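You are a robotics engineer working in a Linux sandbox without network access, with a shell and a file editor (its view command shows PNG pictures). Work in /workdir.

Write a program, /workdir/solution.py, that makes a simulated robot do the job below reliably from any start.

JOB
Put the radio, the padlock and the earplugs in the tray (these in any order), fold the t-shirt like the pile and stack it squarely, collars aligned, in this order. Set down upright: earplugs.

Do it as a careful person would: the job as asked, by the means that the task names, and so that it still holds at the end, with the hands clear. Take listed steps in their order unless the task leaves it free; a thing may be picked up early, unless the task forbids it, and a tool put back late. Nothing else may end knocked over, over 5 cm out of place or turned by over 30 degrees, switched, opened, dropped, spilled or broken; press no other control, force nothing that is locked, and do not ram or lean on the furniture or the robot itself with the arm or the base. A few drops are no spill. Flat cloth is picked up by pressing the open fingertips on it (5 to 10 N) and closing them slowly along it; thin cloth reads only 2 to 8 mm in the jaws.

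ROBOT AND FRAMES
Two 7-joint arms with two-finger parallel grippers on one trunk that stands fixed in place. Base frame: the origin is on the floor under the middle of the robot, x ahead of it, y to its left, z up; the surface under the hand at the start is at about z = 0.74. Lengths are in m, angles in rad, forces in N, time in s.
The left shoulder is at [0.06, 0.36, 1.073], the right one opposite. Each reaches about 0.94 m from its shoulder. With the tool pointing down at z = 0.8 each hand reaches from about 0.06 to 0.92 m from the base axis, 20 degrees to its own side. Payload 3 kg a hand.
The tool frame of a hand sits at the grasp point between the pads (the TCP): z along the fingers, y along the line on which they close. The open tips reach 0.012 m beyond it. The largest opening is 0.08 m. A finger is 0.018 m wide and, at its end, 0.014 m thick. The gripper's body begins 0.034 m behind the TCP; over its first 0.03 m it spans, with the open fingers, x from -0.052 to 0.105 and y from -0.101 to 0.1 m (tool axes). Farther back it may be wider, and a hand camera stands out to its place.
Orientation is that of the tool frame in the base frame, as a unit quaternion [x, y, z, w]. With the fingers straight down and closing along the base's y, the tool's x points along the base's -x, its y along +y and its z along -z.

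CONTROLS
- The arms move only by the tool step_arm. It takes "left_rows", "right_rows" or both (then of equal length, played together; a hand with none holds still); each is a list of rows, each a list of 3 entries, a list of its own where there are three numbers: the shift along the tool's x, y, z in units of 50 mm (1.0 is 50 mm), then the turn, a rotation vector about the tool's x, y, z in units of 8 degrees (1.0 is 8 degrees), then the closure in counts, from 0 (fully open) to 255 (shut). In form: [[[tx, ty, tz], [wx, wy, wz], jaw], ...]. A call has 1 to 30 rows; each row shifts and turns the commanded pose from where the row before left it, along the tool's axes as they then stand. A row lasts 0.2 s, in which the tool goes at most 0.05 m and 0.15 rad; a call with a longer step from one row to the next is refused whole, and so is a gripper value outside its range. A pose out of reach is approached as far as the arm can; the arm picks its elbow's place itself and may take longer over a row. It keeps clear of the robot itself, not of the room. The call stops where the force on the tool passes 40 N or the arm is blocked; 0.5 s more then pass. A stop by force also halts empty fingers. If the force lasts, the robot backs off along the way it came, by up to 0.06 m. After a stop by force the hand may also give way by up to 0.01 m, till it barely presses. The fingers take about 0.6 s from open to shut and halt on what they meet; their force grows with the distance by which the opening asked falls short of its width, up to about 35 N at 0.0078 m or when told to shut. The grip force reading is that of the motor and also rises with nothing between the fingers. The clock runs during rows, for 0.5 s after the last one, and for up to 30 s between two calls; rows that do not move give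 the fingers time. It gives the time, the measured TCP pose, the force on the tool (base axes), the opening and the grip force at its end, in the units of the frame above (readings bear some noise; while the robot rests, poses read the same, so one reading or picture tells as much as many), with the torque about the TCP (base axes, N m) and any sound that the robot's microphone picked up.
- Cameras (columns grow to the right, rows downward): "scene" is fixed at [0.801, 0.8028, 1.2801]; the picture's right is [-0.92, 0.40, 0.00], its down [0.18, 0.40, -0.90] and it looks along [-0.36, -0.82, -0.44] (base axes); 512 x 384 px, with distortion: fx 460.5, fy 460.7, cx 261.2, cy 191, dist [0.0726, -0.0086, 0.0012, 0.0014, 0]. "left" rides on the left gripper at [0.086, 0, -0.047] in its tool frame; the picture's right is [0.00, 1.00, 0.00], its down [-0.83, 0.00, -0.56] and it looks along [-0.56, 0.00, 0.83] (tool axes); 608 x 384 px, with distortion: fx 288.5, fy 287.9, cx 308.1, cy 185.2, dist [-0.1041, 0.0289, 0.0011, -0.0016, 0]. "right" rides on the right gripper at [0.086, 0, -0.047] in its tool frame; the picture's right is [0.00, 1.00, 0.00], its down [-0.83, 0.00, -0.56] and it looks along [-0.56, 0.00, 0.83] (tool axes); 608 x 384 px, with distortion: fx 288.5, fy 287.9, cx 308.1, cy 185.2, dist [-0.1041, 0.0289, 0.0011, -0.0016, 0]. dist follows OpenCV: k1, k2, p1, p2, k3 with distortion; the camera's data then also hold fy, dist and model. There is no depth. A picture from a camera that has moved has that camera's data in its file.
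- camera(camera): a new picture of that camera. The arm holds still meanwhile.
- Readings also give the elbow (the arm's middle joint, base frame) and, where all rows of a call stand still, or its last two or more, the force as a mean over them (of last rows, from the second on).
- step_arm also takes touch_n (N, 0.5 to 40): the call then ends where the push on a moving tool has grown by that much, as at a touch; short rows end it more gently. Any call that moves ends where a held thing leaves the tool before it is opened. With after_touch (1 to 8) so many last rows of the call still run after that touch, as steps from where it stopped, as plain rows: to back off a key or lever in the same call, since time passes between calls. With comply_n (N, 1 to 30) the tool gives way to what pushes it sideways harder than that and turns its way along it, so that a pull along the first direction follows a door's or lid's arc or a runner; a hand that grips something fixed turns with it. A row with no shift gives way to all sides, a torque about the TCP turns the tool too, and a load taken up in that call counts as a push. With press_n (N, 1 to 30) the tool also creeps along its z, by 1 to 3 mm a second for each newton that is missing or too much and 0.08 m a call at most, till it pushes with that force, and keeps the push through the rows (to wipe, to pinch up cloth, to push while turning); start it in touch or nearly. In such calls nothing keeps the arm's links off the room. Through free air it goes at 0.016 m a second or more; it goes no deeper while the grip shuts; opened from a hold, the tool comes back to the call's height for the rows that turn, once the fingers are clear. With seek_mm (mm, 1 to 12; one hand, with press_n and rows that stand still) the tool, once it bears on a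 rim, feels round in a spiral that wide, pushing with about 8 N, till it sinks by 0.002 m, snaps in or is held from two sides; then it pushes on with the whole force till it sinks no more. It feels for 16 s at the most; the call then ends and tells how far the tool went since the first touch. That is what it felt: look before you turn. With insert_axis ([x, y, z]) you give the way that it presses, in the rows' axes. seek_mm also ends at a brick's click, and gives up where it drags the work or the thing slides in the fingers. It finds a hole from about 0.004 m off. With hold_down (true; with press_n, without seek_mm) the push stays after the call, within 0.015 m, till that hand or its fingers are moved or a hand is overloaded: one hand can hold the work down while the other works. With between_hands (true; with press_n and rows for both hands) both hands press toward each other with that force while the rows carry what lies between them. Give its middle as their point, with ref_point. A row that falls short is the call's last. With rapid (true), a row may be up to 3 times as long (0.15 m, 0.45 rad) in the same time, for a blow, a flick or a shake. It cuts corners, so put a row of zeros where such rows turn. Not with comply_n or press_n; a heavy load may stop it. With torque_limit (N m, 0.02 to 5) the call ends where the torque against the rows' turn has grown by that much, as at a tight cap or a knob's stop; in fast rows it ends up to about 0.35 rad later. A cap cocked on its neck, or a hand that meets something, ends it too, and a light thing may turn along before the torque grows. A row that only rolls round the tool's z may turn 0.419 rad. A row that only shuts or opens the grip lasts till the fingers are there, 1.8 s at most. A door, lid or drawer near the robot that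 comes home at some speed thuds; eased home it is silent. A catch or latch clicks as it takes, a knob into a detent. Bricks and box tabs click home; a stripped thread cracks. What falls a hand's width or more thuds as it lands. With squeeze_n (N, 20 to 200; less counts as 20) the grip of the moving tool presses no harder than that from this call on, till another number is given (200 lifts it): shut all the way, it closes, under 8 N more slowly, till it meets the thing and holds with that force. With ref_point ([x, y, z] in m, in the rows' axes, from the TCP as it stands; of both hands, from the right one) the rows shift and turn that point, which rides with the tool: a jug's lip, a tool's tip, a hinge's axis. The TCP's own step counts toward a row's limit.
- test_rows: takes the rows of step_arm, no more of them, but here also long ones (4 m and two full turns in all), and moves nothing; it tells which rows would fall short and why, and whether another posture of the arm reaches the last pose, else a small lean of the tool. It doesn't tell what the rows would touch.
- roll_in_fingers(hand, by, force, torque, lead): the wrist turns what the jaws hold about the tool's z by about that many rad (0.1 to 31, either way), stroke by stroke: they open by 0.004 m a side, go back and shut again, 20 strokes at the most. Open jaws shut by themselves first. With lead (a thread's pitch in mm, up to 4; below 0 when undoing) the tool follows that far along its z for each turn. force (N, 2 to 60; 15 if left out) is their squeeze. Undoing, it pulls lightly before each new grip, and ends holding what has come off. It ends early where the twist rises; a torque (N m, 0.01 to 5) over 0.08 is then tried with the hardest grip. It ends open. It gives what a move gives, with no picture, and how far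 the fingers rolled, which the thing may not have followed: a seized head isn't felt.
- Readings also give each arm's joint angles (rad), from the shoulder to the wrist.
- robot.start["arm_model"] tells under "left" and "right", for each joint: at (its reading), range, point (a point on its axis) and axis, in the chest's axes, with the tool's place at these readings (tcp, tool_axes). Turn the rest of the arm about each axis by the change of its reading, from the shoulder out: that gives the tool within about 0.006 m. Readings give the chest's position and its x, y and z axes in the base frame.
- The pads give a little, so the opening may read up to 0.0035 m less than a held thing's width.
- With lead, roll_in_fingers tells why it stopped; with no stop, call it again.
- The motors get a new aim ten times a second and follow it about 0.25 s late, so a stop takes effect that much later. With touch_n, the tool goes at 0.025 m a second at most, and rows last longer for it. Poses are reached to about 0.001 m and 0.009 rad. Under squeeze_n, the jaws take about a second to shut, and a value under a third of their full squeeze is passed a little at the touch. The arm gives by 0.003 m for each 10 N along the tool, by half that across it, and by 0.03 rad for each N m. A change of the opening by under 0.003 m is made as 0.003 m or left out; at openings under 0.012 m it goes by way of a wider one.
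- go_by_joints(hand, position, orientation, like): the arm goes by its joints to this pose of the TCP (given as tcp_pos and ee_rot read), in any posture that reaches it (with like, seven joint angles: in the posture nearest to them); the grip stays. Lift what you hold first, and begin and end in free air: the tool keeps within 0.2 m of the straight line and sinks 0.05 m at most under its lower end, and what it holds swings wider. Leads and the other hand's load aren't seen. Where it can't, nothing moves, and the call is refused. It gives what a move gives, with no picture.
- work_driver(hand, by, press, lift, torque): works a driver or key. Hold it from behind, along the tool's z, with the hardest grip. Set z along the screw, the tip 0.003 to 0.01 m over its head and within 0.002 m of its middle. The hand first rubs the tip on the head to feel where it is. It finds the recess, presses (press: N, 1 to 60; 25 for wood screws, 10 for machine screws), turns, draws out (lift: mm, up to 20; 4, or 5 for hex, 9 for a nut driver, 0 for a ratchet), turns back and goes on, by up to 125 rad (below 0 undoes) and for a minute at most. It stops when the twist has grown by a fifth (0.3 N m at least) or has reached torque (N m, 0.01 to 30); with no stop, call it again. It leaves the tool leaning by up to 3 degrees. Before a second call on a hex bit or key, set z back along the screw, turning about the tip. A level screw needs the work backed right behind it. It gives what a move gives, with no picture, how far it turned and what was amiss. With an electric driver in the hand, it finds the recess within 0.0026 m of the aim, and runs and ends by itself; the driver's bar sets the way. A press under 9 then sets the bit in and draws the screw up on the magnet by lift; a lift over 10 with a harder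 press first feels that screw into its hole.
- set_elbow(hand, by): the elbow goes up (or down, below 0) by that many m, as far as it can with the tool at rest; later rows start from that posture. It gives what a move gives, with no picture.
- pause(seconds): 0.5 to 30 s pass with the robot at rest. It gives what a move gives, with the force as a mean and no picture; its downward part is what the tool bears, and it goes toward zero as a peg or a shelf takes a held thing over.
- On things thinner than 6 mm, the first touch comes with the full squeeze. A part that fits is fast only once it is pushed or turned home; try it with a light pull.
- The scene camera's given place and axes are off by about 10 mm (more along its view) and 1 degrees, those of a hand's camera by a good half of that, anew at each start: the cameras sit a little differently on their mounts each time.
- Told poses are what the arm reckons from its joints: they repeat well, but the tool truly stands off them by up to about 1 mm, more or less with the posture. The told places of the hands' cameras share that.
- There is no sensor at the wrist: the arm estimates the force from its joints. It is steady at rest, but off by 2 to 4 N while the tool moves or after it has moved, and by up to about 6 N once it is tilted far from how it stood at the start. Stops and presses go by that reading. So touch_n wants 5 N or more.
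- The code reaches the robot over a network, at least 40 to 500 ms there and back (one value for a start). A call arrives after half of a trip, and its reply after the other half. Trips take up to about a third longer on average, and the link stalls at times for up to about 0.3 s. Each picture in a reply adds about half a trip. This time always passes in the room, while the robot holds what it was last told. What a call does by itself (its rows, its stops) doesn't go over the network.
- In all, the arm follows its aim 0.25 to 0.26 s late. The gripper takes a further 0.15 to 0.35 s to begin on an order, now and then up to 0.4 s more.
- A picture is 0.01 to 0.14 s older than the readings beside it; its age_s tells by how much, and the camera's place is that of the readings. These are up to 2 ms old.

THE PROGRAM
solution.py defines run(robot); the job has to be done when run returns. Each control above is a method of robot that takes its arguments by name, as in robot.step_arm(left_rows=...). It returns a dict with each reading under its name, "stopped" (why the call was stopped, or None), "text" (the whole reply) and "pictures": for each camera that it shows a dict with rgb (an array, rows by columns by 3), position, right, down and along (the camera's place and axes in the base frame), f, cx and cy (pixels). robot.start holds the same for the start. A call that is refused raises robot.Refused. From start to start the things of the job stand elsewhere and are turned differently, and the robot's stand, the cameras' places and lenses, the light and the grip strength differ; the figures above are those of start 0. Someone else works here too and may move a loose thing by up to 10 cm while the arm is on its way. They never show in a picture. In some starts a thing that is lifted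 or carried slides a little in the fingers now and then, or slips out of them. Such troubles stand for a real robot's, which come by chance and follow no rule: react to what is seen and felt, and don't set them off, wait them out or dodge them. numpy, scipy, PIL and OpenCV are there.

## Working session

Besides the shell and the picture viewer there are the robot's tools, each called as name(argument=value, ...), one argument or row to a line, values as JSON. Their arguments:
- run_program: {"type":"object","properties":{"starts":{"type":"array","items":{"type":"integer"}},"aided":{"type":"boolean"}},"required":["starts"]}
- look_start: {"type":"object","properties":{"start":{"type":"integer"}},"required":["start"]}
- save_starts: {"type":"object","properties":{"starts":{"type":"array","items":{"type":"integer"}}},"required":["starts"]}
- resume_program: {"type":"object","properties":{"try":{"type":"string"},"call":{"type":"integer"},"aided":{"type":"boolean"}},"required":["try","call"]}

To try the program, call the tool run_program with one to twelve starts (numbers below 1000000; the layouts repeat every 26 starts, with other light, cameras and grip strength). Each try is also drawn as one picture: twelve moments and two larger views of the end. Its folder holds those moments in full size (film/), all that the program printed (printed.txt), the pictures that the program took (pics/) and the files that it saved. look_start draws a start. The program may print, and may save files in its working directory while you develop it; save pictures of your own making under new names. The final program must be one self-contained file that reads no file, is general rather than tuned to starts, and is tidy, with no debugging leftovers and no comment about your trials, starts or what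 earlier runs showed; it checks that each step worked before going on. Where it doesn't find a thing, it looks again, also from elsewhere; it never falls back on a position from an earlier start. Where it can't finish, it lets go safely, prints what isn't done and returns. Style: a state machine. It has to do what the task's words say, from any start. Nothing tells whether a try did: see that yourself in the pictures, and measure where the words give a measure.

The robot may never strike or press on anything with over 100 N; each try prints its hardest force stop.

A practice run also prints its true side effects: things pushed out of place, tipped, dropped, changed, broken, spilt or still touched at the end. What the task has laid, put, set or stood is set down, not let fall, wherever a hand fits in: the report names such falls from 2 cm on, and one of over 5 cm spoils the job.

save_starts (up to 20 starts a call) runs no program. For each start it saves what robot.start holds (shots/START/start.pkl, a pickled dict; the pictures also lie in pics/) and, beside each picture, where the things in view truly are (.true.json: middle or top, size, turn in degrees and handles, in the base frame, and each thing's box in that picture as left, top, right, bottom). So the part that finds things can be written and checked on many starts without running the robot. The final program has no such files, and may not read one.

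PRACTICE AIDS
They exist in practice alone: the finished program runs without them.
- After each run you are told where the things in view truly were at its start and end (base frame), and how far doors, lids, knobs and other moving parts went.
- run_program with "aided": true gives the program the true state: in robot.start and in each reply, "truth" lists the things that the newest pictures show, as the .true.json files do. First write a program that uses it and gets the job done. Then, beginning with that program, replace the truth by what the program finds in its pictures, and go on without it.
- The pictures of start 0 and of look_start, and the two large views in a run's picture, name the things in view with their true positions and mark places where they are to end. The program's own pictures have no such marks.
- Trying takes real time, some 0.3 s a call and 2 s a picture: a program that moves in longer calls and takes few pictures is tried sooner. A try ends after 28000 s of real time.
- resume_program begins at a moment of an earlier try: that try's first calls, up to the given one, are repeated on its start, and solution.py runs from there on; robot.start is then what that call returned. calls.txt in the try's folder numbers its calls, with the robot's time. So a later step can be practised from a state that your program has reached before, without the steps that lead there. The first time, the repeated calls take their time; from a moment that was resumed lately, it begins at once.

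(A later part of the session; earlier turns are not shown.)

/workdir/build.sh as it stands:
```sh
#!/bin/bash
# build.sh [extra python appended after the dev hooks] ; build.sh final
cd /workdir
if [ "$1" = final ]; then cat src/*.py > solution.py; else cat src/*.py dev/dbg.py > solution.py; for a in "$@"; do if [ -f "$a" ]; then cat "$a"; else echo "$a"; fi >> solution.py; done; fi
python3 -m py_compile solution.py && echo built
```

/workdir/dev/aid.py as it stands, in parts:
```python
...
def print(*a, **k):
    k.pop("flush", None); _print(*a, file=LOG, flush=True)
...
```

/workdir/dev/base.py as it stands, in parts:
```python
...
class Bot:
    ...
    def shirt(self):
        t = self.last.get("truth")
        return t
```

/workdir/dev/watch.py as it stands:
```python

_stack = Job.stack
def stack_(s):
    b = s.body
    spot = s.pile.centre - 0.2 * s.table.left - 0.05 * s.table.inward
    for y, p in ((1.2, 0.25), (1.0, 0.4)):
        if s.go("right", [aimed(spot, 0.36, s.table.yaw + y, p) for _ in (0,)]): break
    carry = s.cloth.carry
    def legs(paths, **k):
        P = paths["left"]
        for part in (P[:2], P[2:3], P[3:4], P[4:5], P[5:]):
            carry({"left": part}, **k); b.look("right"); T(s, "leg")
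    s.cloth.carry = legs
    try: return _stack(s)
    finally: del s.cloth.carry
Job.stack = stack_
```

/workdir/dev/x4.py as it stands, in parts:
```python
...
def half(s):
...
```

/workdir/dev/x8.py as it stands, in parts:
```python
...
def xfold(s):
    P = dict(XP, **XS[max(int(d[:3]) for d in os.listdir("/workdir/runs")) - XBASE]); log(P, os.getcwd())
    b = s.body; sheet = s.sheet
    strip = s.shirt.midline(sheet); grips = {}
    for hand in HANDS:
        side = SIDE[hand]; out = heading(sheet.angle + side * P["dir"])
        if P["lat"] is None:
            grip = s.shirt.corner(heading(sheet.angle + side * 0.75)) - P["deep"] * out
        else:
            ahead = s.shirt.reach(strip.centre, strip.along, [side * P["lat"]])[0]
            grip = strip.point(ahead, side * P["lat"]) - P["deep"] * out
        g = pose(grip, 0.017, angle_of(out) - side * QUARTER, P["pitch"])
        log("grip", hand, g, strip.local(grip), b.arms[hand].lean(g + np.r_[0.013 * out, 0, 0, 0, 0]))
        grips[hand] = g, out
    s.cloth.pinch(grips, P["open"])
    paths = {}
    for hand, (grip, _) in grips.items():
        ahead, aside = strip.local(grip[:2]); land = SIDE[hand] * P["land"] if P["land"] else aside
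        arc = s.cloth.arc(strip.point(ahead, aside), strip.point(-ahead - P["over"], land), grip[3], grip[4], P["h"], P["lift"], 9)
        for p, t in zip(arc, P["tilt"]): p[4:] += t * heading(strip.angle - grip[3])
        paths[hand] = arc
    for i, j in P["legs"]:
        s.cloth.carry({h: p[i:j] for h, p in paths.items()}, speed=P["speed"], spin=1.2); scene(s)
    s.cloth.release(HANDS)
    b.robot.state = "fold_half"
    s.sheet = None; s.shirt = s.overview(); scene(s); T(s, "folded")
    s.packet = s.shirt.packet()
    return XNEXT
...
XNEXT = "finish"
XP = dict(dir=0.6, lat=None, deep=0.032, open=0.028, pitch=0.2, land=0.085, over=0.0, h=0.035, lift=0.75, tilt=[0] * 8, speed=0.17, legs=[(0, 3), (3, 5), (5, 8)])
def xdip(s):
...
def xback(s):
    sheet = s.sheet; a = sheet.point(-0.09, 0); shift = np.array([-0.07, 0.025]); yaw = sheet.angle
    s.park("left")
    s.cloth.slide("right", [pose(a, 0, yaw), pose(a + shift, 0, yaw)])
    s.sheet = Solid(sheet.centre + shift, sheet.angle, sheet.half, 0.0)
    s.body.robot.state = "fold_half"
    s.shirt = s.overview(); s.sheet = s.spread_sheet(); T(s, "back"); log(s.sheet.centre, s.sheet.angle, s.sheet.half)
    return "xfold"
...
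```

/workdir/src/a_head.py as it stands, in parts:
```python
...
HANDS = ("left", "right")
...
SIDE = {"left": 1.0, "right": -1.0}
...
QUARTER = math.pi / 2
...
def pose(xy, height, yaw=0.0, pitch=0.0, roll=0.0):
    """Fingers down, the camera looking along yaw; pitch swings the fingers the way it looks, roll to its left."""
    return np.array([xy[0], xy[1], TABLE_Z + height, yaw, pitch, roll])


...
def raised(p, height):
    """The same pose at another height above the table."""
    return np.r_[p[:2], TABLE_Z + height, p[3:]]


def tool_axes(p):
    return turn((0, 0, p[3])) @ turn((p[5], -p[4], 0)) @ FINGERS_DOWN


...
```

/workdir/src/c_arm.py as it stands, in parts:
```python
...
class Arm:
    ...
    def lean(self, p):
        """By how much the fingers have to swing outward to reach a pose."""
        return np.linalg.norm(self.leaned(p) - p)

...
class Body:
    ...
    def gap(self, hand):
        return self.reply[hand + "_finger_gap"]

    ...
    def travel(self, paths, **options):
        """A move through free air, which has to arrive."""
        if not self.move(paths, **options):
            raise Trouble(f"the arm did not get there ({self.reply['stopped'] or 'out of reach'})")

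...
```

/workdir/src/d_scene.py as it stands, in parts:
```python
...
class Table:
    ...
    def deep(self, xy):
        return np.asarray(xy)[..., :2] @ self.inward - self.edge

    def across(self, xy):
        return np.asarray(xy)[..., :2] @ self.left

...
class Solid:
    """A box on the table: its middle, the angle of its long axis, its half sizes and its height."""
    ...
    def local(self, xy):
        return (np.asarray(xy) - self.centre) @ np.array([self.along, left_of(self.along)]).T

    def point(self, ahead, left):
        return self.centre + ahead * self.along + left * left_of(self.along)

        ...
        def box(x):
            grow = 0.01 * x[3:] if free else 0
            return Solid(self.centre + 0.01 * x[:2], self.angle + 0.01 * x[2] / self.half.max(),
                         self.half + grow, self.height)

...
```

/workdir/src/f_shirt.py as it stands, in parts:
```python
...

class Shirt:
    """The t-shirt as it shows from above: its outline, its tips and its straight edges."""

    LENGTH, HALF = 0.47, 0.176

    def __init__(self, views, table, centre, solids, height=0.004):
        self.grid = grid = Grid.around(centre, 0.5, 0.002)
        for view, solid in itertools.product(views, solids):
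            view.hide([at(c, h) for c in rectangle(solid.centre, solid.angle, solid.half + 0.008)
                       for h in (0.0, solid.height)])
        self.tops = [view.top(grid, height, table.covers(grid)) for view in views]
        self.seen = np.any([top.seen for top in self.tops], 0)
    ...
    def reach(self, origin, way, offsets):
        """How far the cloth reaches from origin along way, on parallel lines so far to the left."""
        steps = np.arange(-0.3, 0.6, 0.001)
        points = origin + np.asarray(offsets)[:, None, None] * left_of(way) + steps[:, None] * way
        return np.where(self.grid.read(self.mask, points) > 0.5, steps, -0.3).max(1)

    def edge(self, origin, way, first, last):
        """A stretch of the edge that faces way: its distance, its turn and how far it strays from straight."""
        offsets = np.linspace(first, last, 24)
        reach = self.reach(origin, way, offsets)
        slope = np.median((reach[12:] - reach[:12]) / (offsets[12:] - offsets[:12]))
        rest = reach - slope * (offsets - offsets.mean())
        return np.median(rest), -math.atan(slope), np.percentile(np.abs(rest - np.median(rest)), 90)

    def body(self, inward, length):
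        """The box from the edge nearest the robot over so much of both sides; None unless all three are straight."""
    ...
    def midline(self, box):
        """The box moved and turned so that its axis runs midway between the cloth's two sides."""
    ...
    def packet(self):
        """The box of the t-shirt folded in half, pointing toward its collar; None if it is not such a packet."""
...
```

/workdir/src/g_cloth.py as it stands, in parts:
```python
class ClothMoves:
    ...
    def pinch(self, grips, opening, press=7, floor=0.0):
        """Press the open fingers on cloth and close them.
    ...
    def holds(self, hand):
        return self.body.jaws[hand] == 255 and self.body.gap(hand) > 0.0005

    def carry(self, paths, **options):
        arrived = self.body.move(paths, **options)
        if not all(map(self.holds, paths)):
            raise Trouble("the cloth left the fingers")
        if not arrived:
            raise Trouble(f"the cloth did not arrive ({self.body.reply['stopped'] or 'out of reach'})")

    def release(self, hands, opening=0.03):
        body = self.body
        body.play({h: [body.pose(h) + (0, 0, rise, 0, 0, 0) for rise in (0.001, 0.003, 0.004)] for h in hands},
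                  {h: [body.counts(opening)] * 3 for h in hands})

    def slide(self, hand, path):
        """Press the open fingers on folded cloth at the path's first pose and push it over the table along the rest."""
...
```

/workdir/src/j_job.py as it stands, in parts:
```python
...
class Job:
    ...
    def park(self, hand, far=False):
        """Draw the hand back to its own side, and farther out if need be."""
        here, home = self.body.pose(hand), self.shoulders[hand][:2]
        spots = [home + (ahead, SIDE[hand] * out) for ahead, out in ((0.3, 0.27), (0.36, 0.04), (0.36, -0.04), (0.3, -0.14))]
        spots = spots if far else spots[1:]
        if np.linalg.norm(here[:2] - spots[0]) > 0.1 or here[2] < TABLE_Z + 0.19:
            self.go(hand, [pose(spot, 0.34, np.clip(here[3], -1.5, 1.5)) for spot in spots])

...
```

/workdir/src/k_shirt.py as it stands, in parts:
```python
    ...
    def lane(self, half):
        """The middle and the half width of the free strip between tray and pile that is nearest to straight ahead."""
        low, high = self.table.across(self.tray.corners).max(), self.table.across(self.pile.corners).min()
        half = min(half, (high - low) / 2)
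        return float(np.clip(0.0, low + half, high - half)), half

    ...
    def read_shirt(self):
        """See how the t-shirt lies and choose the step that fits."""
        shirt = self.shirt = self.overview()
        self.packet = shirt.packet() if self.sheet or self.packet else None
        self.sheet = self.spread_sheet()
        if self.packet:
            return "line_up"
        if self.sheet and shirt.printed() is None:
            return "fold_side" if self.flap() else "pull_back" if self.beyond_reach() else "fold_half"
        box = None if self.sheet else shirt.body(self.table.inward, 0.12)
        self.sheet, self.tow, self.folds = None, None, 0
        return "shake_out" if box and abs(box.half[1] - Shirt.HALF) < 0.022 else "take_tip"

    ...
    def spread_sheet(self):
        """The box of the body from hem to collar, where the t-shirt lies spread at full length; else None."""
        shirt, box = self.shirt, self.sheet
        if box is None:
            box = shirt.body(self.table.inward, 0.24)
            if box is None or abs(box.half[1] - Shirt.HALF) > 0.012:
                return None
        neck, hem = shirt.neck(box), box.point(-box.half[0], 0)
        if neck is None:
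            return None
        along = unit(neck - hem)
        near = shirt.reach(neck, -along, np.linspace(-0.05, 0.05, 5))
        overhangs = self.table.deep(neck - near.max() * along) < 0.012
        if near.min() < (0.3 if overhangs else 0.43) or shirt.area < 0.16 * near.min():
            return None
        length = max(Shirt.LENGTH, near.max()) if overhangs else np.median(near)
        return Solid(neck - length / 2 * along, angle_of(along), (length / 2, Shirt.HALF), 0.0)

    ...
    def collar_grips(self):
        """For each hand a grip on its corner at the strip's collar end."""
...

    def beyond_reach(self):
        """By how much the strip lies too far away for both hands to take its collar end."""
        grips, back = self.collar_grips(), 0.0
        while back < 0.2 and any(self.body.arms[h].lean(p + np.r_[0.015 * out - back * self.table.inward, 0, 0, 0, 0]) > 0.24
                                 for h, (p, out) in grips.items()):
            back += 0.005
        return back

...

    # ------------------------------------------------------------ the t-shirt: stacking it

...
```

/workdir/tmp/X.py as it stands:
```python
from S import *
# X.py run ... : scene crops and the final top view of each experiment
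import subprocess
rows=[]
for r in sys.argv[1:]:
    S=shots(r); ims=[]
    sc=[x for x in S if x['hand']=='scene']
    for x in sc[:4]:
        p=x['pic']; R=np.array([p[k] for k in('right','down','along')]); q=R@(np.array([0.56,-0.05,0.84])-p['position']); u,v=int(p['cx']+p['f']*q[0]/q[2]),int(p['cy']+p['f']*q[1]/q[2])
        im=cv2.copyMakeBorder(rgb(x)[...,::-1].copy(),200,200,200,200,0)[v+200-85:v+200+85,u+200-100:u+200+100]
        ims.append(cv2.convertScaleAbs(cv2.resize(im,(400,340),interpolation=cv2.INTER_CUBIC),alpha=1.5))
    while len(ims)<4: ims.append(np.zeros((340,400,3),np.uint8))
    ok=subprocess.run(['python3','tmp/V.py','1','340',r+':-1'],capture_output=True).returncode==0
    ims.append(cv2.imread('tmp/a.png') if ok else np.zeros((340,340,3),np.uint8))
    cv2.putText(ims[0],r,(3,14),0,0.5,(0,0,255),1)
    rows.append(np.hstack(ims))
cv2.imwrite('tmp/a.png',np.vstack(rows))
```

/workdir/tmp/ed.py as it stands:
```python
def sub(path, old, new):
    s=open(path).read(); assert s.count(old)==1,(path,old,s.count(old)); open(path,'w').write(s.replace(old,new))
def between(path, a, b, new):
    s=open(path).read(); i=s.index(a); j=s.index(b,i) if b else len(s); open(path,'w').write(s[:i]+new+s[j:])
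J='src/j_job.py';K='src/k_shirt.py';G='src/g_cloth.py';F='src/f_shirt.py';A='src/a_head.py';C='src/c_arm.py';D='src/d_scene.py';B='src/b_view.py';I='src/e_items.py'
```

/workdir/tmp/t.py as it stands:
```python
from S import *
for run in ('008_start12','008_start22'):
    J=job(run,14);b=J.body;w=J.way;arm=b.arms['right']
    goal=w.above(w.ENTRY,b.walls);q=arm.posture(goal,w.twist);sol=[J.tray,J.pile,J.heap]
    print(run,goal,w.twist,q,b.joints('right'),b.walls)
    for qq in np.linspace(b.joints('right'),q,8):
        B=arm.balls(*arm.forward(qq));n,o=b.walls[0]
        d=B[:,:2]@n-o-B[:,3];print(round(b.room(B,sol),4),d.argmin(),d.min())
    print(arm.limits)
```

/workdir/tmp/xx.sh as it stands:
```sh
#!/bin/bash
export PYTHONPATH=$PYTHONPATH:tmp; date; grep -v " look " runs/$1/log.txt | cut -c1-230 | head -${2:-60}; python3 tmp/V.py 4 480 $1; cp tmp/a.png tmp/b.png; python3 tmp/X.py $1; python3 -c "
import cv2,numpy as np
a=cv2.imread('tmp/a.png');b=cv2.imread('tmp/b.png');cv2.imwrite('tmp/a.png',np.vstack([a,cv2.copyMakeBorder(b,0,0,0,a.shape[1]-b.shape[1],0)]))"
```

View /workdir/tmp/a.png

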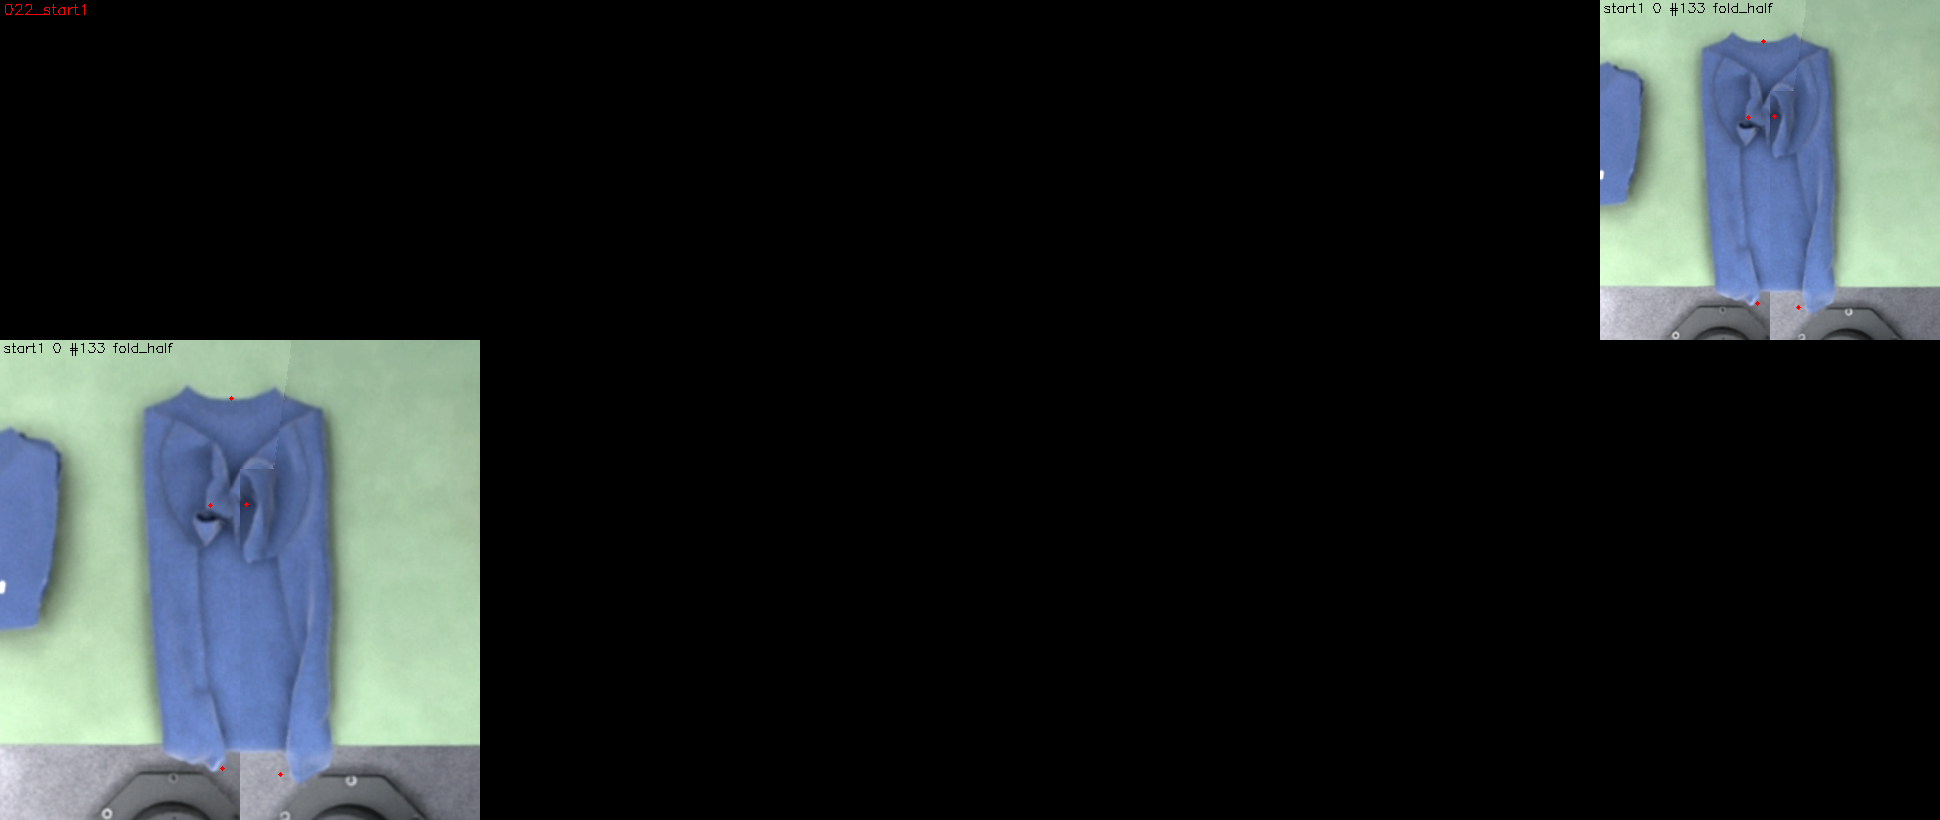

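```bash
cd /workdir && sed -i 's/shift = np.array(\[-0.07, 0.025\])/shift = np.array([-0.088, 0.03])/' dev/x8.py && ./build.sh dev/t.py dev/x8.py 'RESUME=("016_start1",126,"xback")' 'XBASE=23' 'XNEXT="xin"' 'XS=[dict(lat=0.054,dir=0.0,deep=0.034,open=0.03,pitch=0.25,land=None,over=0.005)]'
```

```text
built
```

resume_program(
  try="016_start1",
  call=126,
  aided=true,
)

```text
start 1: the program ran to its end; ended at 268 s after 32 calls; force stops 0; side effects: none; picture: runs/023_start1/film.png
truly, at the start (base frame, m): radio middle [0.486, -0.376, 0.755], turned -168.0 degrees; shirt tray top [0.69, -0.45, 0.744], turned -90.0 degrees; padlock middle [0.588, -0.174, 0.75], turned -59.0 degrees; earplugs middle [0.466, 0.152, 0.762], turned -84.0 degrees; blue t-shirt middle [0.709, -0.026, 0.77], its own corners (two of the hem, then the upper outer ends) [[0.642, 0.02, 0.742], [0.688, -0.049, 0.744], [0.668, -0.102, 0.741], [0.687, 0.077, 0.741]], the middle of its top edge [0.793, -0.083, 0.749], 17% lying open; tray middle [0.69, -0.45, 0.76], turned -90.0 degrees; folded blue t-shirt middle [0.652, 0.3, 0.771], turned -98.0 degrees; folded blue t-shirt middle [0.661, 0.295, 0.75], turned -101.0 degrees
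truly, at the end (base frame, m): radio middle [0.726, -0.457, 0.759], turned 180.0 degrees; shirt tray top [0.69, -0.45, 0.744], turned -90.0 degrees; padlock middle [0.645, -0.485, 0.754], turned -90.0 degrees; earplugs middle [0.645, -0.434, 0.766], turned -39.0 degrees; blue t-shirt middle [0.567, -0.042, 0.755], its own corners (two of the hem, then the upper outer ends) [[0.419, -0.071, 0.754], [0.424, 0.012, 0.753], [0.552, 0.01, 0.754], [0.641, -0.093, 0.759]], the middle of its top edge [0.508, -0.075, 0.773], 31% lying open
Not done: the t-shirt not folded and stacked
```

```bash
cd /workdir && tmp/xx.sh 023_start1
```

```text
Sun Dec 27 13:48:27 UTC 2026
STATE xback after #126 cpu 0.6
  #127 [226.5|3] go_b n= {'hand': 'left'} l:[0.42 0.4  1.08] g80.1 F[0. 1. 0.] r:[ 0.519 -0.275  1.19 ] g79.5 F[ 0.  1. -0.] 
  #128 [229.3|5] step n=7 {'rapid': True} r:[ 0.545 -0.058  0.809] g79.5 F[ 0.  1. -1.] 
  #129 [230.2|8] step n=2  r:[ 0.545 -0.058  0.764] g79.5 F[ 0.  0. -1.] 
  #130 [232.2|19] step n=7 {'press_n': 4} r:[ 0.457 -0.028  0.756] g79.5 F[ 2. -2.  5.] 
  #131 [234.2|26] step n=3  r:[ 0.458 -0.027  0.879] g79.5 F[ 0.  1. -1.] 
  #132 [235.9|28] step n=6 {'rapid': True} l:[0.519 0.106 1.192] g80.1 F[-0.  2. -1.] r:[ 0.517 -0.275  1.19 ] g79.5 F[0. 2. 1.] 
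   SHIRT back [[0.354, -0.069, -0.028], [0.357, 0.004, -0.018], [0.67, 0.015, 0.016], [0.672, -0.028, 0.027], [0.8, -0.008, 0.002]] open 0.53 top 0.78 c [0.582, -0.021] PILE [([0.644, 0.3], -94.0), ([0.661, 0.297], -100.0)]
[ 0.573 -0.021] 0.060647665188613614 [0.235 0.176]
STATE xfold after #134 cpu 1.2
{'dir': 0.0, 'lat': 0.054, 'deep': 0.034, 'open': 0.03, 'pitch': 0.25, 'land': None, 'over': 0.005, 'h': 0.035, 'lift': 0.75, 'tilt': [0, 0, 0, 0, 0, 0, 0, 0], 'speed': 0.17, 'legs': [(0, 3), (3, 5), (5, 8)]} /workdir/runs/023_sta
grip left [ 0.773  0.042  0.757 -1.51   0.25   0.   ] [0.204 0.054] 0.014648437500000007
grip right [ 0.77  -0.066  0.757  1.631  0.25   0.   ] [ 0.195 -0.054] 0.0
  #135 [239.6|33] step n=8 {'rapid': True} l:[0.788 0.042 0.8  ] g29.7 F[-1.  0.  1.] r:[ 0.783 -0.067  0.798] g30.2 F[ 1. -1.  0.] 
  #136 [240.6|36] step n=2  l:[0.789 0.043 0.762] g29.7 F[-2.  0.  1.] r:[ 0.785 -0.065  0.762] g30.2 F[ 1.  0. -1.] 
  #137 [243.3|52] step n=11 {'press_n': 7} l:[0.775 0.04  0.757] g0.8 F[0. 2. 7.] r:[ 0.772 -0.063  0.757] g2.5 F[1. 0. 8.] 
  #138 [245.7|65] step n=8 {'rapid': True} l:[0.645 0.035 0.902] g0.6 F[-1.  1.  0.] r:[ 0.647 -0.073  0.896] g2.5 F[1. 1. 0.] 
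  #140 [247.7|78] step n=6 {'rapid': True} l:[0.488 0.027 0.912] g0.6 F[-1.  2.  0.] r:[ 0.497 -0.08   0.904] g2.5 F[ 2.  0. -2.] 
  #142 [249.8|92] step n=7 {'rapid': True} l:[0.36  0.02  0.775] g0.6 F[-1.  1.  0.] r:[ 0.377 -0.087  0.776] g2.5 F[-0.  2. -1.] 
  #144 [251.1|103] step n=3  l:[0.36  0.02  0.779] g29.7 F[-1.  0. -0.] r:[ 0.377 -0.088  0.778] g29.7 F[ 1.  0. -2.] 
  #145 [253.0|112] step n=3  l:[0.362 0.019 0.87 ] g29.7 F[-1.  0.  0.] r:[ 0.377 -0.088  0.87 ] g29.7 F[-1.  1.  1.] 
  #146 [255.6|114] step n=6 {'rapid': True} l:[0.52  0.105 1.19 ] g80.1 F[-1.  2.  0.] r:[ 0.516 -0.274  1.19 ] g80.1 F[ 0. -1. -1.] 
   SHIRT folded [[0.366, -0.066, -0.05], [0.361, 0.016, -0.041], [0.459, 0.011, 0.016], [0.54, -0.093, 0.02], [0.404, -0.079, 0.034]] open 0.25 top 0.807 c [0.474, -0.042] PILE [([0.644, 0.3], -94.0), ([0.661, 0.297], -100.0)]
STATE xin after #149 cpu 1.8
  #150 [259.2|120] go_b n= {'hand': 'right'} l:[0.52  0.105 1.19 ] g80.1 F[-2.  2.  0.] r:[ 0.42 -0.4   1.08] g80.1 F[ 0.  0. -1.] 
  #151 [261.1|124] step n=6 {'rapid': True} l:[ 0.499 -0.032  0.81 ] g80.1 F[0. 1. 0.] 
  #152 [262.1|131] step n=2  l:[ 0.501 -0.031  0.767] g80.1 F[-2.  1.  6.] 
  #153 [264.1|150] step n=7 {'press_n': 4} l:[ 0.599 -0.031  0.768] g80.1 F[-2.  2.  4.] 
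  #154 [265.2|160] step n=3  l:[ 0.599 -0.03   0.878] g80.1 F[-0.  1. -0.] 
  #155 [267.1|162] step n=5 {'rapid': True} l:[0.519 0.106 1.19 ] g80.1 F[-2.  1. -1.] r:[ 0.517 -0.275  1.19 ] g80.1 F[ 0.  0. -2.] 
   SHIRT in [[0.419, -0.071, 0.014], [0.424, 0.012, 0.013], [0.552, 0.01, 0.014], [0.641, -0.093, 0.019], [0.508, -0.075, 0.033]] open 0.31 top 0.793 c [0.567, -0.042] PILE [([0.644, 0.3], -94.0), ([0.661, 0.297], -100.0)]
```

View /workdir/tmp/a.png

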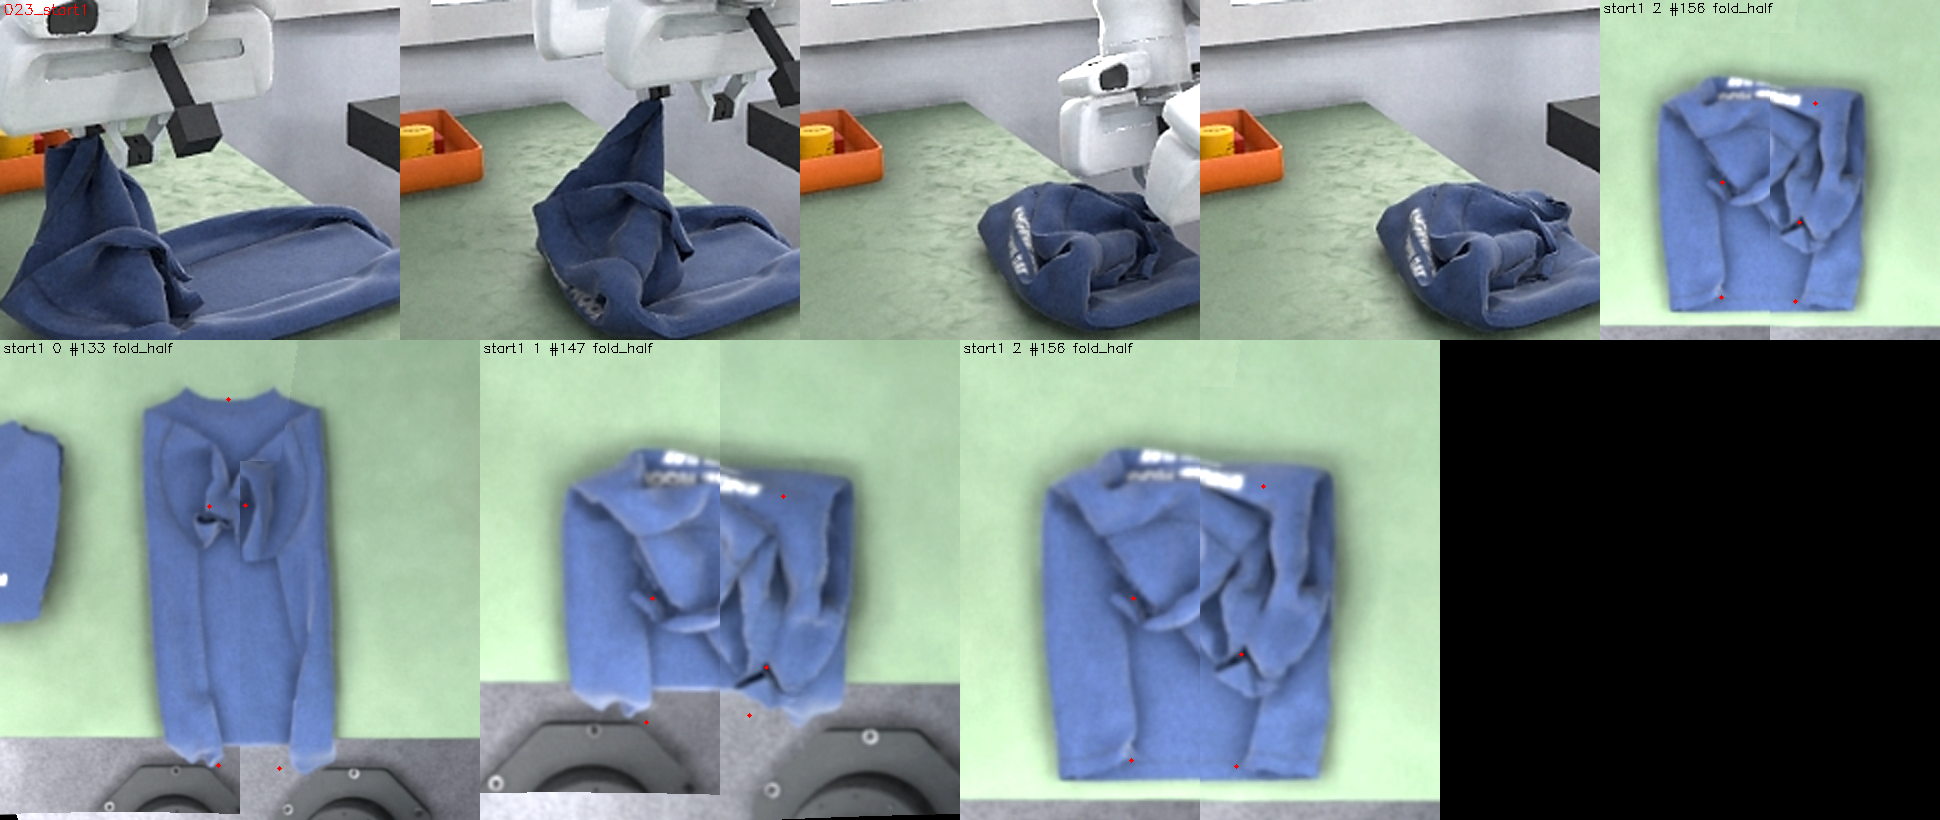

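```bash
cd /workdir && export PYTHONPATH=$PYTHONPATH:tmp && python3 - <<'EOF'
from ed import *
sub(G,"self.body.gap(hand) > 0.0005","self.body.gap(hand) > 0.0012")
sub('dev/x8.py','''side * QUARTER, P["pitch"])''','''side * QUARTER, P["pitch"], -side * P["roll"])''')
sub('dev/x8.py','''XP = dict(''','''XP = dict(roll=0.0, ''')
sub('dev/x8.py','''ahead = s.shirt.reach(strip.centre, strip.along, [side * P["lat"]])[0]
            grip = strip.point(ahead, side * P["lat"]) - P["deep"] * out''','''ahead = s.shirt.reach(sheet.centre, sheet.along, [side * P["lat"]])[0]
            grip = sheet.point(ahead, side * P["lat"]) - P["deep"] * out''')
EOF
grep -h "press_n" runs/01[56]_*/log.txt | grep -oE "g[0-9]\.[0-9] " | sort | uniq -c | paste -sd' '
./build.sh dev/t.py dev/x8.py 'RESUME=("023_start1",134,"xfold")' 'XBASE=24' 'XNEXT="xin"' 'XS=[dict(over=0.005,deep=0.028,open=0.03,land=0.095), dict(lat=0.074,dir=0.3,deep=0.025,open=0.028,pitch=0.25,roll=0.06,land=None,over=0.005), dict(lat=0.043,dir=0.0,deep=0.026,open=0.028,pitch=0.36,roll=0.03,land=None,over=0.005)]'; python3 - <<'EOF'
import sys; sys.path.insert(0,'tmp')
from S import *
print(tool_axes(pose((0,0),0,-QUARTER,0.0,-0.06))[:,2])
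EOF
```

```text
      4 g0.0        1 g1.1        1 g1.6        1 g1.7        2 g1.8        4 g2.1        3 g2.2        5 g2.3        6 g2.4        6 g2.5        3 g2.7        2 g2.8        3 g2.9        3 g3.0        4 g3.1        5 g3.2        2 g3.3        5 g3.4        2 g3.5        3 g3.6        2 g3.8        1 g3.9        4 g4.0        1 g4.1        5 g4.2        2 g4.3        4 g4.6        2 g4.8        1 g5.3        1 g5.4        1 g5.9        1 g6.2        1 g6.8        1 g6.9        2 g7.0        1 g7.8        1 g7.9 
built
[-0.06  -0.    -0.998]
```

resume_program(
  try="023_start1",
  call=134,
  aided=true,
)

```text
start 1: the program ran to its end; ended at 266 s after 24 calls; force stops 0; side effects: none; picture: runs/024_start1/film.png
truly, at the start (base frame, m): radio middle [0.486, -0.376, 0.755], turned -168.0 degrees; shirt tray top [0.69, -0.45, 0.744], turned -90.0 degrees; padlock middle [0.588, -0.174, 0.75], turned -59.0 degrees; earplugs middle [0.466, 0.152, 0.762], turned -84.0 degrees; blue t-shirt middle [0.709, -0.026, 0.77], its own corners (two of the hem, then the upper outer ends) [[0.642, 0.02, 0.742], [0.688, -0.049, 0.744], [0.668, -0.102, 0.741], [0.687, 0.077, 0.741]], the middle of its top edge [0.793, -0.083, 0.749], 17% lying open; tray middle [0.69, -0.45, 0.76], turned -90.0 degrees; folded blue t-shirt middle [0.652, 0.3, 0.771], turned -98.0 degrees; folded blue t-shirt middle [0.661, 0.295, 0.75], turned -101.0 degrees
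truly, at the end (base frame, m): radio middle [0.726, -0.457, 0.759], turned 180.0 degrees; shirt tray top [0.69, -0.45, 0.744], turned -90.0 degrees; padlock middle [0.645, -0.485, 0.754], turned -90.0 degrees; earplugs middle [0.645, -0.434, 0.766], turned -39.0 degrees; blue t-shirt middle [0.542, -0.026, 0.752], its own corners (two of the hem, then the upper outer ends) [[0.431, -0.069, 0.751], [0.421, 0.0, 0.755], [0.513, -0.012, 0.745], [0.551, -0.069, 0.745]], the middle of its top edge [0.436, -0.037, 0.746], 30% lying open
Not done: the t-shirt not folded and stacked
```

resume_program(
  try="023_start1",
  call=134,
  aided=true,
)

```text
start 1: the program ran to its end; ended at 269 s after 24 calls; force stops 0; side effects: none; picture: runs/025_start1/film.png
truly, at the start (base frame, m): radio middle [0.486, -0.376, 0.755], turned -168.0 degrees; shirt tray top [0.69, -0.45, 0.744], turned -90.0 degrees; padlock middle [0.588, -0.174, 0.75], turned -59.0 degrees; earplugs middle [0.466, 0.152, 0.762], turned -84.0 degrees; blue t-shirt middle [0.709, -0.026, 0.77], its own corners (two of the hem, then the upper outer ends) [[0.642, 0.02, 0.742], [0.688, -0.049, 0.744], [0.668, -0.102, 0.741], [0.687, 0.077, 0.741]], the middle of its top edge [0.793, -0.083, 0.749], 17% lying open; tray middle [0.69, -0.45, 0.76], turned -90.0 degrees; folded blue t-shirt middle [0.652, 0.3, 0.771], turned -98.0 degrees; folded blue t-shirt middle [0.661, 0.295, 0.75], turned -101.0 degrees
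truly, at the end (base frame, m): radio middle [0.726, -0.457, 0.759], turned 180.0 degrees; shirt tray top [0.69, -0.45, 0.744], turned -90.0 degrees; padlock middle [0.645, -0.485, 0.754], turned -90.0 degrees; earplugs middle [0.645, -0.434, 0.766], turned -39.0 degrees; blue t-shirt middle [0.552, -0.026, 0.753], its own corners (two of the hem, then the upper outer ends) [[0.428, -0.073, 0.748], [0.423, -0.003, 0.755], [0.582, 0.016, 0.749], [0.605, -0.077, 0.745]], the middle of its top edge [0.437, -0.038, 0.746], 30% lying open
Not done: the t-shirt not folded and stacked
```

resume_program(
  try="023_start1",
  call=134,
  aided=true,
)

```text
start 1: the program ran to its end; ended at 268 s after 24 calls; force stops 0; side effects: none; picture: runs/026_start1/film.png
truly, at the start (base frame, m): radio middle [0.486, -0.376, 0.755], turned -168.0 degrees; shirt tray top [0.69, -0.45, 0.744], turned -90.0 degrees; padlock middle [0.588, -0.174, 0.75], turned -59.0 degrees; earplugs middle [0.466, 0.152, 0.762], turned -84.0 degrees; blue t-shirt middle [0.709, -0.026, 0.77], its own corners (two of the hem, then the upper outer ends) [[0.642, 0.02, 0.742], [0.688, -0.049, 0.744], [0.668, -0.102, 0.741], [0.687, 0.077, 0.741]], the middle of its top edge [0.793, -0.083, 0.749], 17% lying open; tray middle [0.69, -0.45, 0.76], turned -90.0 degrees; folded blue t-shirt middle [0.652, 0.3, 0.771], turned -98.0 degrees; folded blue t-shirt middle [0.661, 0.295, 0.75], turned -101.0 degrees
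truly, at the end (base frame, m): radio middle [0.726, -0.457, 0.759], turned 180.0 degrees; shirt tray top [0.69, -0.45, 0.744], turned -90.0 degrees; padlock middle [0.645, -0.485, 0.754], turned -90.0 degrees; earplugs middle [0.645, -0.434, 0.766], turned -39.0 degrees; blue t-shirt middle [0.554, -0.029, 0.754], its own corners (two of the hem, then the upper outer ends) [[0.416, -0.073, 0.755], [0.418, 0.01, 0.754], [0.625, 0.007, 0.753], [0.62, -0.067, 0.76]], the middle of its top edge [0.44, -0.032, 0.752], 31% lying open
Not done: the t-shirt not folded and stacked
```

```bash
cd /workdir && export PYTHONPATH=$PYTHONPATH:tmp; for r in 024 025 026; do grep -E "^grip|press_n.: 7|SHIRT|TROUBLE" runs/${r}_start1/log.txt | cut -c1-200; done; python3 tmp/X.py $(for r in 024 025 026; do [ -f runs/${r}_start1/shots.pkl ] && echo ${r}_start1; done)
```

```text
grip left [ 0.756  0.078  0.757 -0.91   0.2   -0.   ] [0.189 0.09 ] 0.0
grip right [ 0.759 -0.105  0.757  1.031  0.2    0.   ] [ 0.181 -0.092] 0.0
  #137 [243.1|70] step n=11 {'press_n': 7} l:[0.757 0.079 0.758] g3.9 F[0. 3. 6.] r:[ 0.76  -0.105  0.757] g3.1 F[ 0. -0.  7.] 
   SHIRT folded [[0.362, -0.068, -0.039], [0.365, 0.01, -0.049], [0.418, -0.011, 0.005], [0.454, -0.069, 0.005], [0.361, -0.036, -0.032]] open 0.26 top 0.777 c [0.448, -0.026] PILE [([0.644, 0.3], -94
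   SHIRT in [[0.431, -0.069, 0.011], [0.421, 0.0, 0.015], [0.513, -0.012, 0.005], [0.551, -0.069, 0.005], [0.436, -0.037, 0.006]] open 0.3 top 0.78 c [0.542, -0.026] PILE [([0.644, 0.3], -94.0), ([0.6
grip left [ 0.769  0.058  0.757 -1.21   0.25  -0.06 ] [0.201 0.07 ] 0.0
grip right [ 0.77  -0.075  0.757  1.331  0.25   0.06 ] [ 0.194 -0.063] 0.0
  #137 [243.4|25] step n=11 {'press_n': 7} l:[0.771 0.056 0.757] g3.4 F[-1.  2.  6.] r:[ 0.771 -0.073  0.756] g2.0 F[1. 1. 7.] 
   SHIRT folded [[0.362, -0.07, -0.038], [0.365, 0.006, -0.046], [0.485, 0.013, 0.012], [0.507, -0.079, 0.005], [0.356, -0.037, -0.025]] open 0.25 top 0.784 c [0.458, -0.027] PILE [([0.644, 0.3], -94.
   SHIRT in [[0.428, -0.073, 0.008], [0.423, -0.003, 0.015], [0.582, 0.016, 0.009], [0.605, -0.077, 0.005], [0.437, -0.038, 0.006]] open 0.3 top 0.782 c [0.552, -0.026] PILE [([0.644, 0.3], -94.0), ([
grip left [ 0.779  0.035  0.757 -1.51   0.36  -0.03 ] [0.209 0.046] 0.048828124999999986
grip right [ 0.777 -0.051  0.757  1.631  0.36   0.03 ] [ 0.202 -0.04 ] 0.05126953125000001
  #137 [242.8|25] step n=11 {'press_n': 7} l:[0.779 0.034 0.757] g2.2 F[1. 2. 6.] r:[ 0.778 -0.05   0.757] g3.1 F[1. 1. 8.] 
   SHIRT folded [[0.366, -0.068, -0.053], [0.359, 0.014, -0.054], [0.525, 0.009, 0.015], [0.523, -0.064, 0.021], [0.35, -0.03, -0.008]] open 0.25 top 0.787 c [0.462, -0.027] PILE [([0.644, 0.3], -94.0
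   SHIRT in [[0.416, -0.073, 0.015], [0.418, 0.01, 0.014], [0.625, 0.007, 0.013], [0.62, -0.067, 0.02], [0.44, -0.032, 0.012]] open 0.31 top 0.782 c [0.554, -0.029] PILE [([0.644, 0.3], -94.0), ([0.66
```

View /workdir/tmp/a.png

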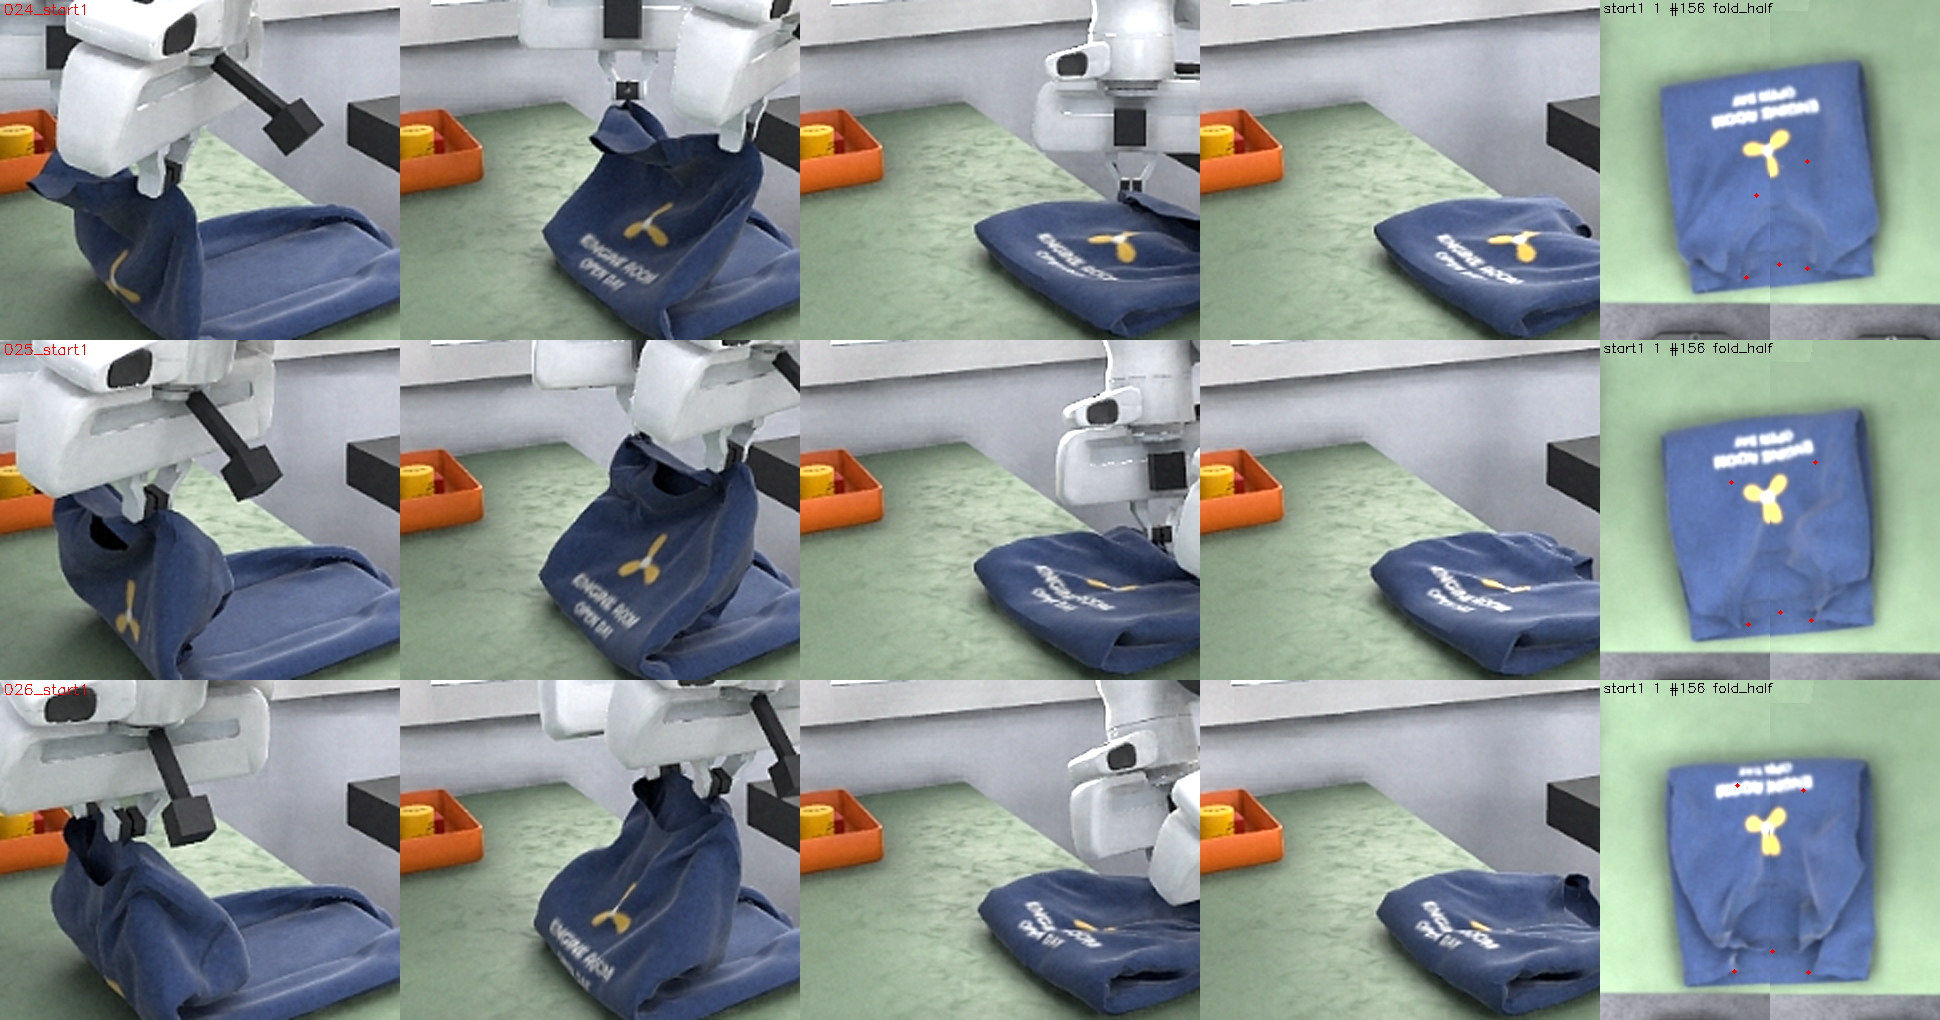

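```bash
cd /workdir && export PYTHONPATH=$PYTHONPATH:tmp && python3 - <<'EOF'
from ed import *
between(K,"    def beyond_reach(self):","    # ------------------------------------------------------------ the t-shirt: stacking it",'''    def overhang(self):
        """By how much the strip's hem reaches past the table's edge."""
        return -self.table.deep(self.sheet.point(-self.sheet.half[0], 0))

    def setback(self):
        """The shift after which the strip's hem hangs over the edge and both hands reach its collar end upright."""
        table, grips = self.table, self.collar_grips()
        aside = np.clip(self.lane(0.135)[0] - table.across(self.sheet.point(0.2, 0)), -0.08, 0.08)
        for back in np.arange(0, 0.3, 0.005):
            shift = (back > 0) * aside * table.left - back * table.inward
            if self.overhang() + back > OVERHANG - 0.015 and all(
                    self.body.arms[h].lean(p + np.r_[0.015 * out + shift, 0, 0, 0, 0]) < 0.03 for h, (p, out) in grips.items()):
                break
        return shift

    def pull_back(self):
        """Slide the strip toward the robot."""
        sheet, shift = self.sheet, self.setback() - 0.02 * self.table.inward
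        press = sheet.point(max(-0.09, 0.07 - self.table.deep(sheet.centre + shift)), 0)
        self.park("right")
        self.cloth.slide("left", [pose(xy, 0, sheet.angle) for xy in (press, press + shift)])
        self.sheet = Solid(sheet.centre + shift, sheet.angle, sheet.half, 0.0)
        return "read_shirt"

    def fold_half(self):
        """Fold the collar end over onto the hem, where the collar falls open over the edge; then slide the packet in."""
        strip, grips, inward = self.shirt.midline(self.sheet), self.collar_grips(), self.table.inward
        pull = max(0.0, self.overhang() - OVERHANG - 0.015)
        lift = 0.07 + 0.9 * pull
        self.cloth.pinch(grips, 0.03)
        paths = {}
        for hand, (grip, _) in grips.items():
            ahead, aside = strip.local(grip[:2])
            aside += SIDE[hand] * 0.005
            arc = self.cloth.arc(strip.point(pull + ahead, aside), strip.point(pull - ahead - 0.01, aside),
                                 grip[3], grip[4], 0.033, 0.75, 9)
            paths[hand] = [pose(strip.point(pull + ahead - 2.6 * lift ** 2, aside), lift, *grip[3:])] + arc[2:]
        self.cloth.carry(paths, speed=0.17)
        self.cloth.release(HANDS)
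        self.body.travel({h: [raised(self.body.pose(h), 0.17)] for h in HANDS})
        self.park("right")
        press = strip.point(pull - 0.075, 0)
        shift = (0.225 - self.table.deep(press)) * inward
        self.cloth.slide("left", [pose(xy, 0, strip.angle) for xy in (press, press + shift)])
        self.packet = Solid(strip.point(pull - 0.125, 0) + shift, strip.angle + math.pi, (0.12, 0.105), 0.03)
        return "line_up"

''')
sub(K,'"pull_back" if self.beyond_reach() else','"pull_back" if self.setback().any() else')
sub(K,"length = max(Shirt.LENGTH, near.max()) if overhangs else np.median(near)","length = max(2 * box.half[0] if self.sheet else Shirt.LENGTH, near.max()) if overhangs else np.median(near)")
sub(F,"LENGTH, HALF = 0.47, 0.176","LENGTH, HALF = 0.48, 0.176")
sub(F,"class Shirt:","OVERHANG = 0.06\n\n\nclass Shirt:")
EOF
cat > dev/x9.py <<'EOF'
def xsee(s):
    s.packet = s.shirt.packet() if s.packet is None else s.packet
    return "line_up"
EOF
./build.sh dev/t.py dev/watch.py dev/x8.py 'RESUME=("016_start1",126,"read_shirt")' 'MAXFIX=0'
```

```text
built
```

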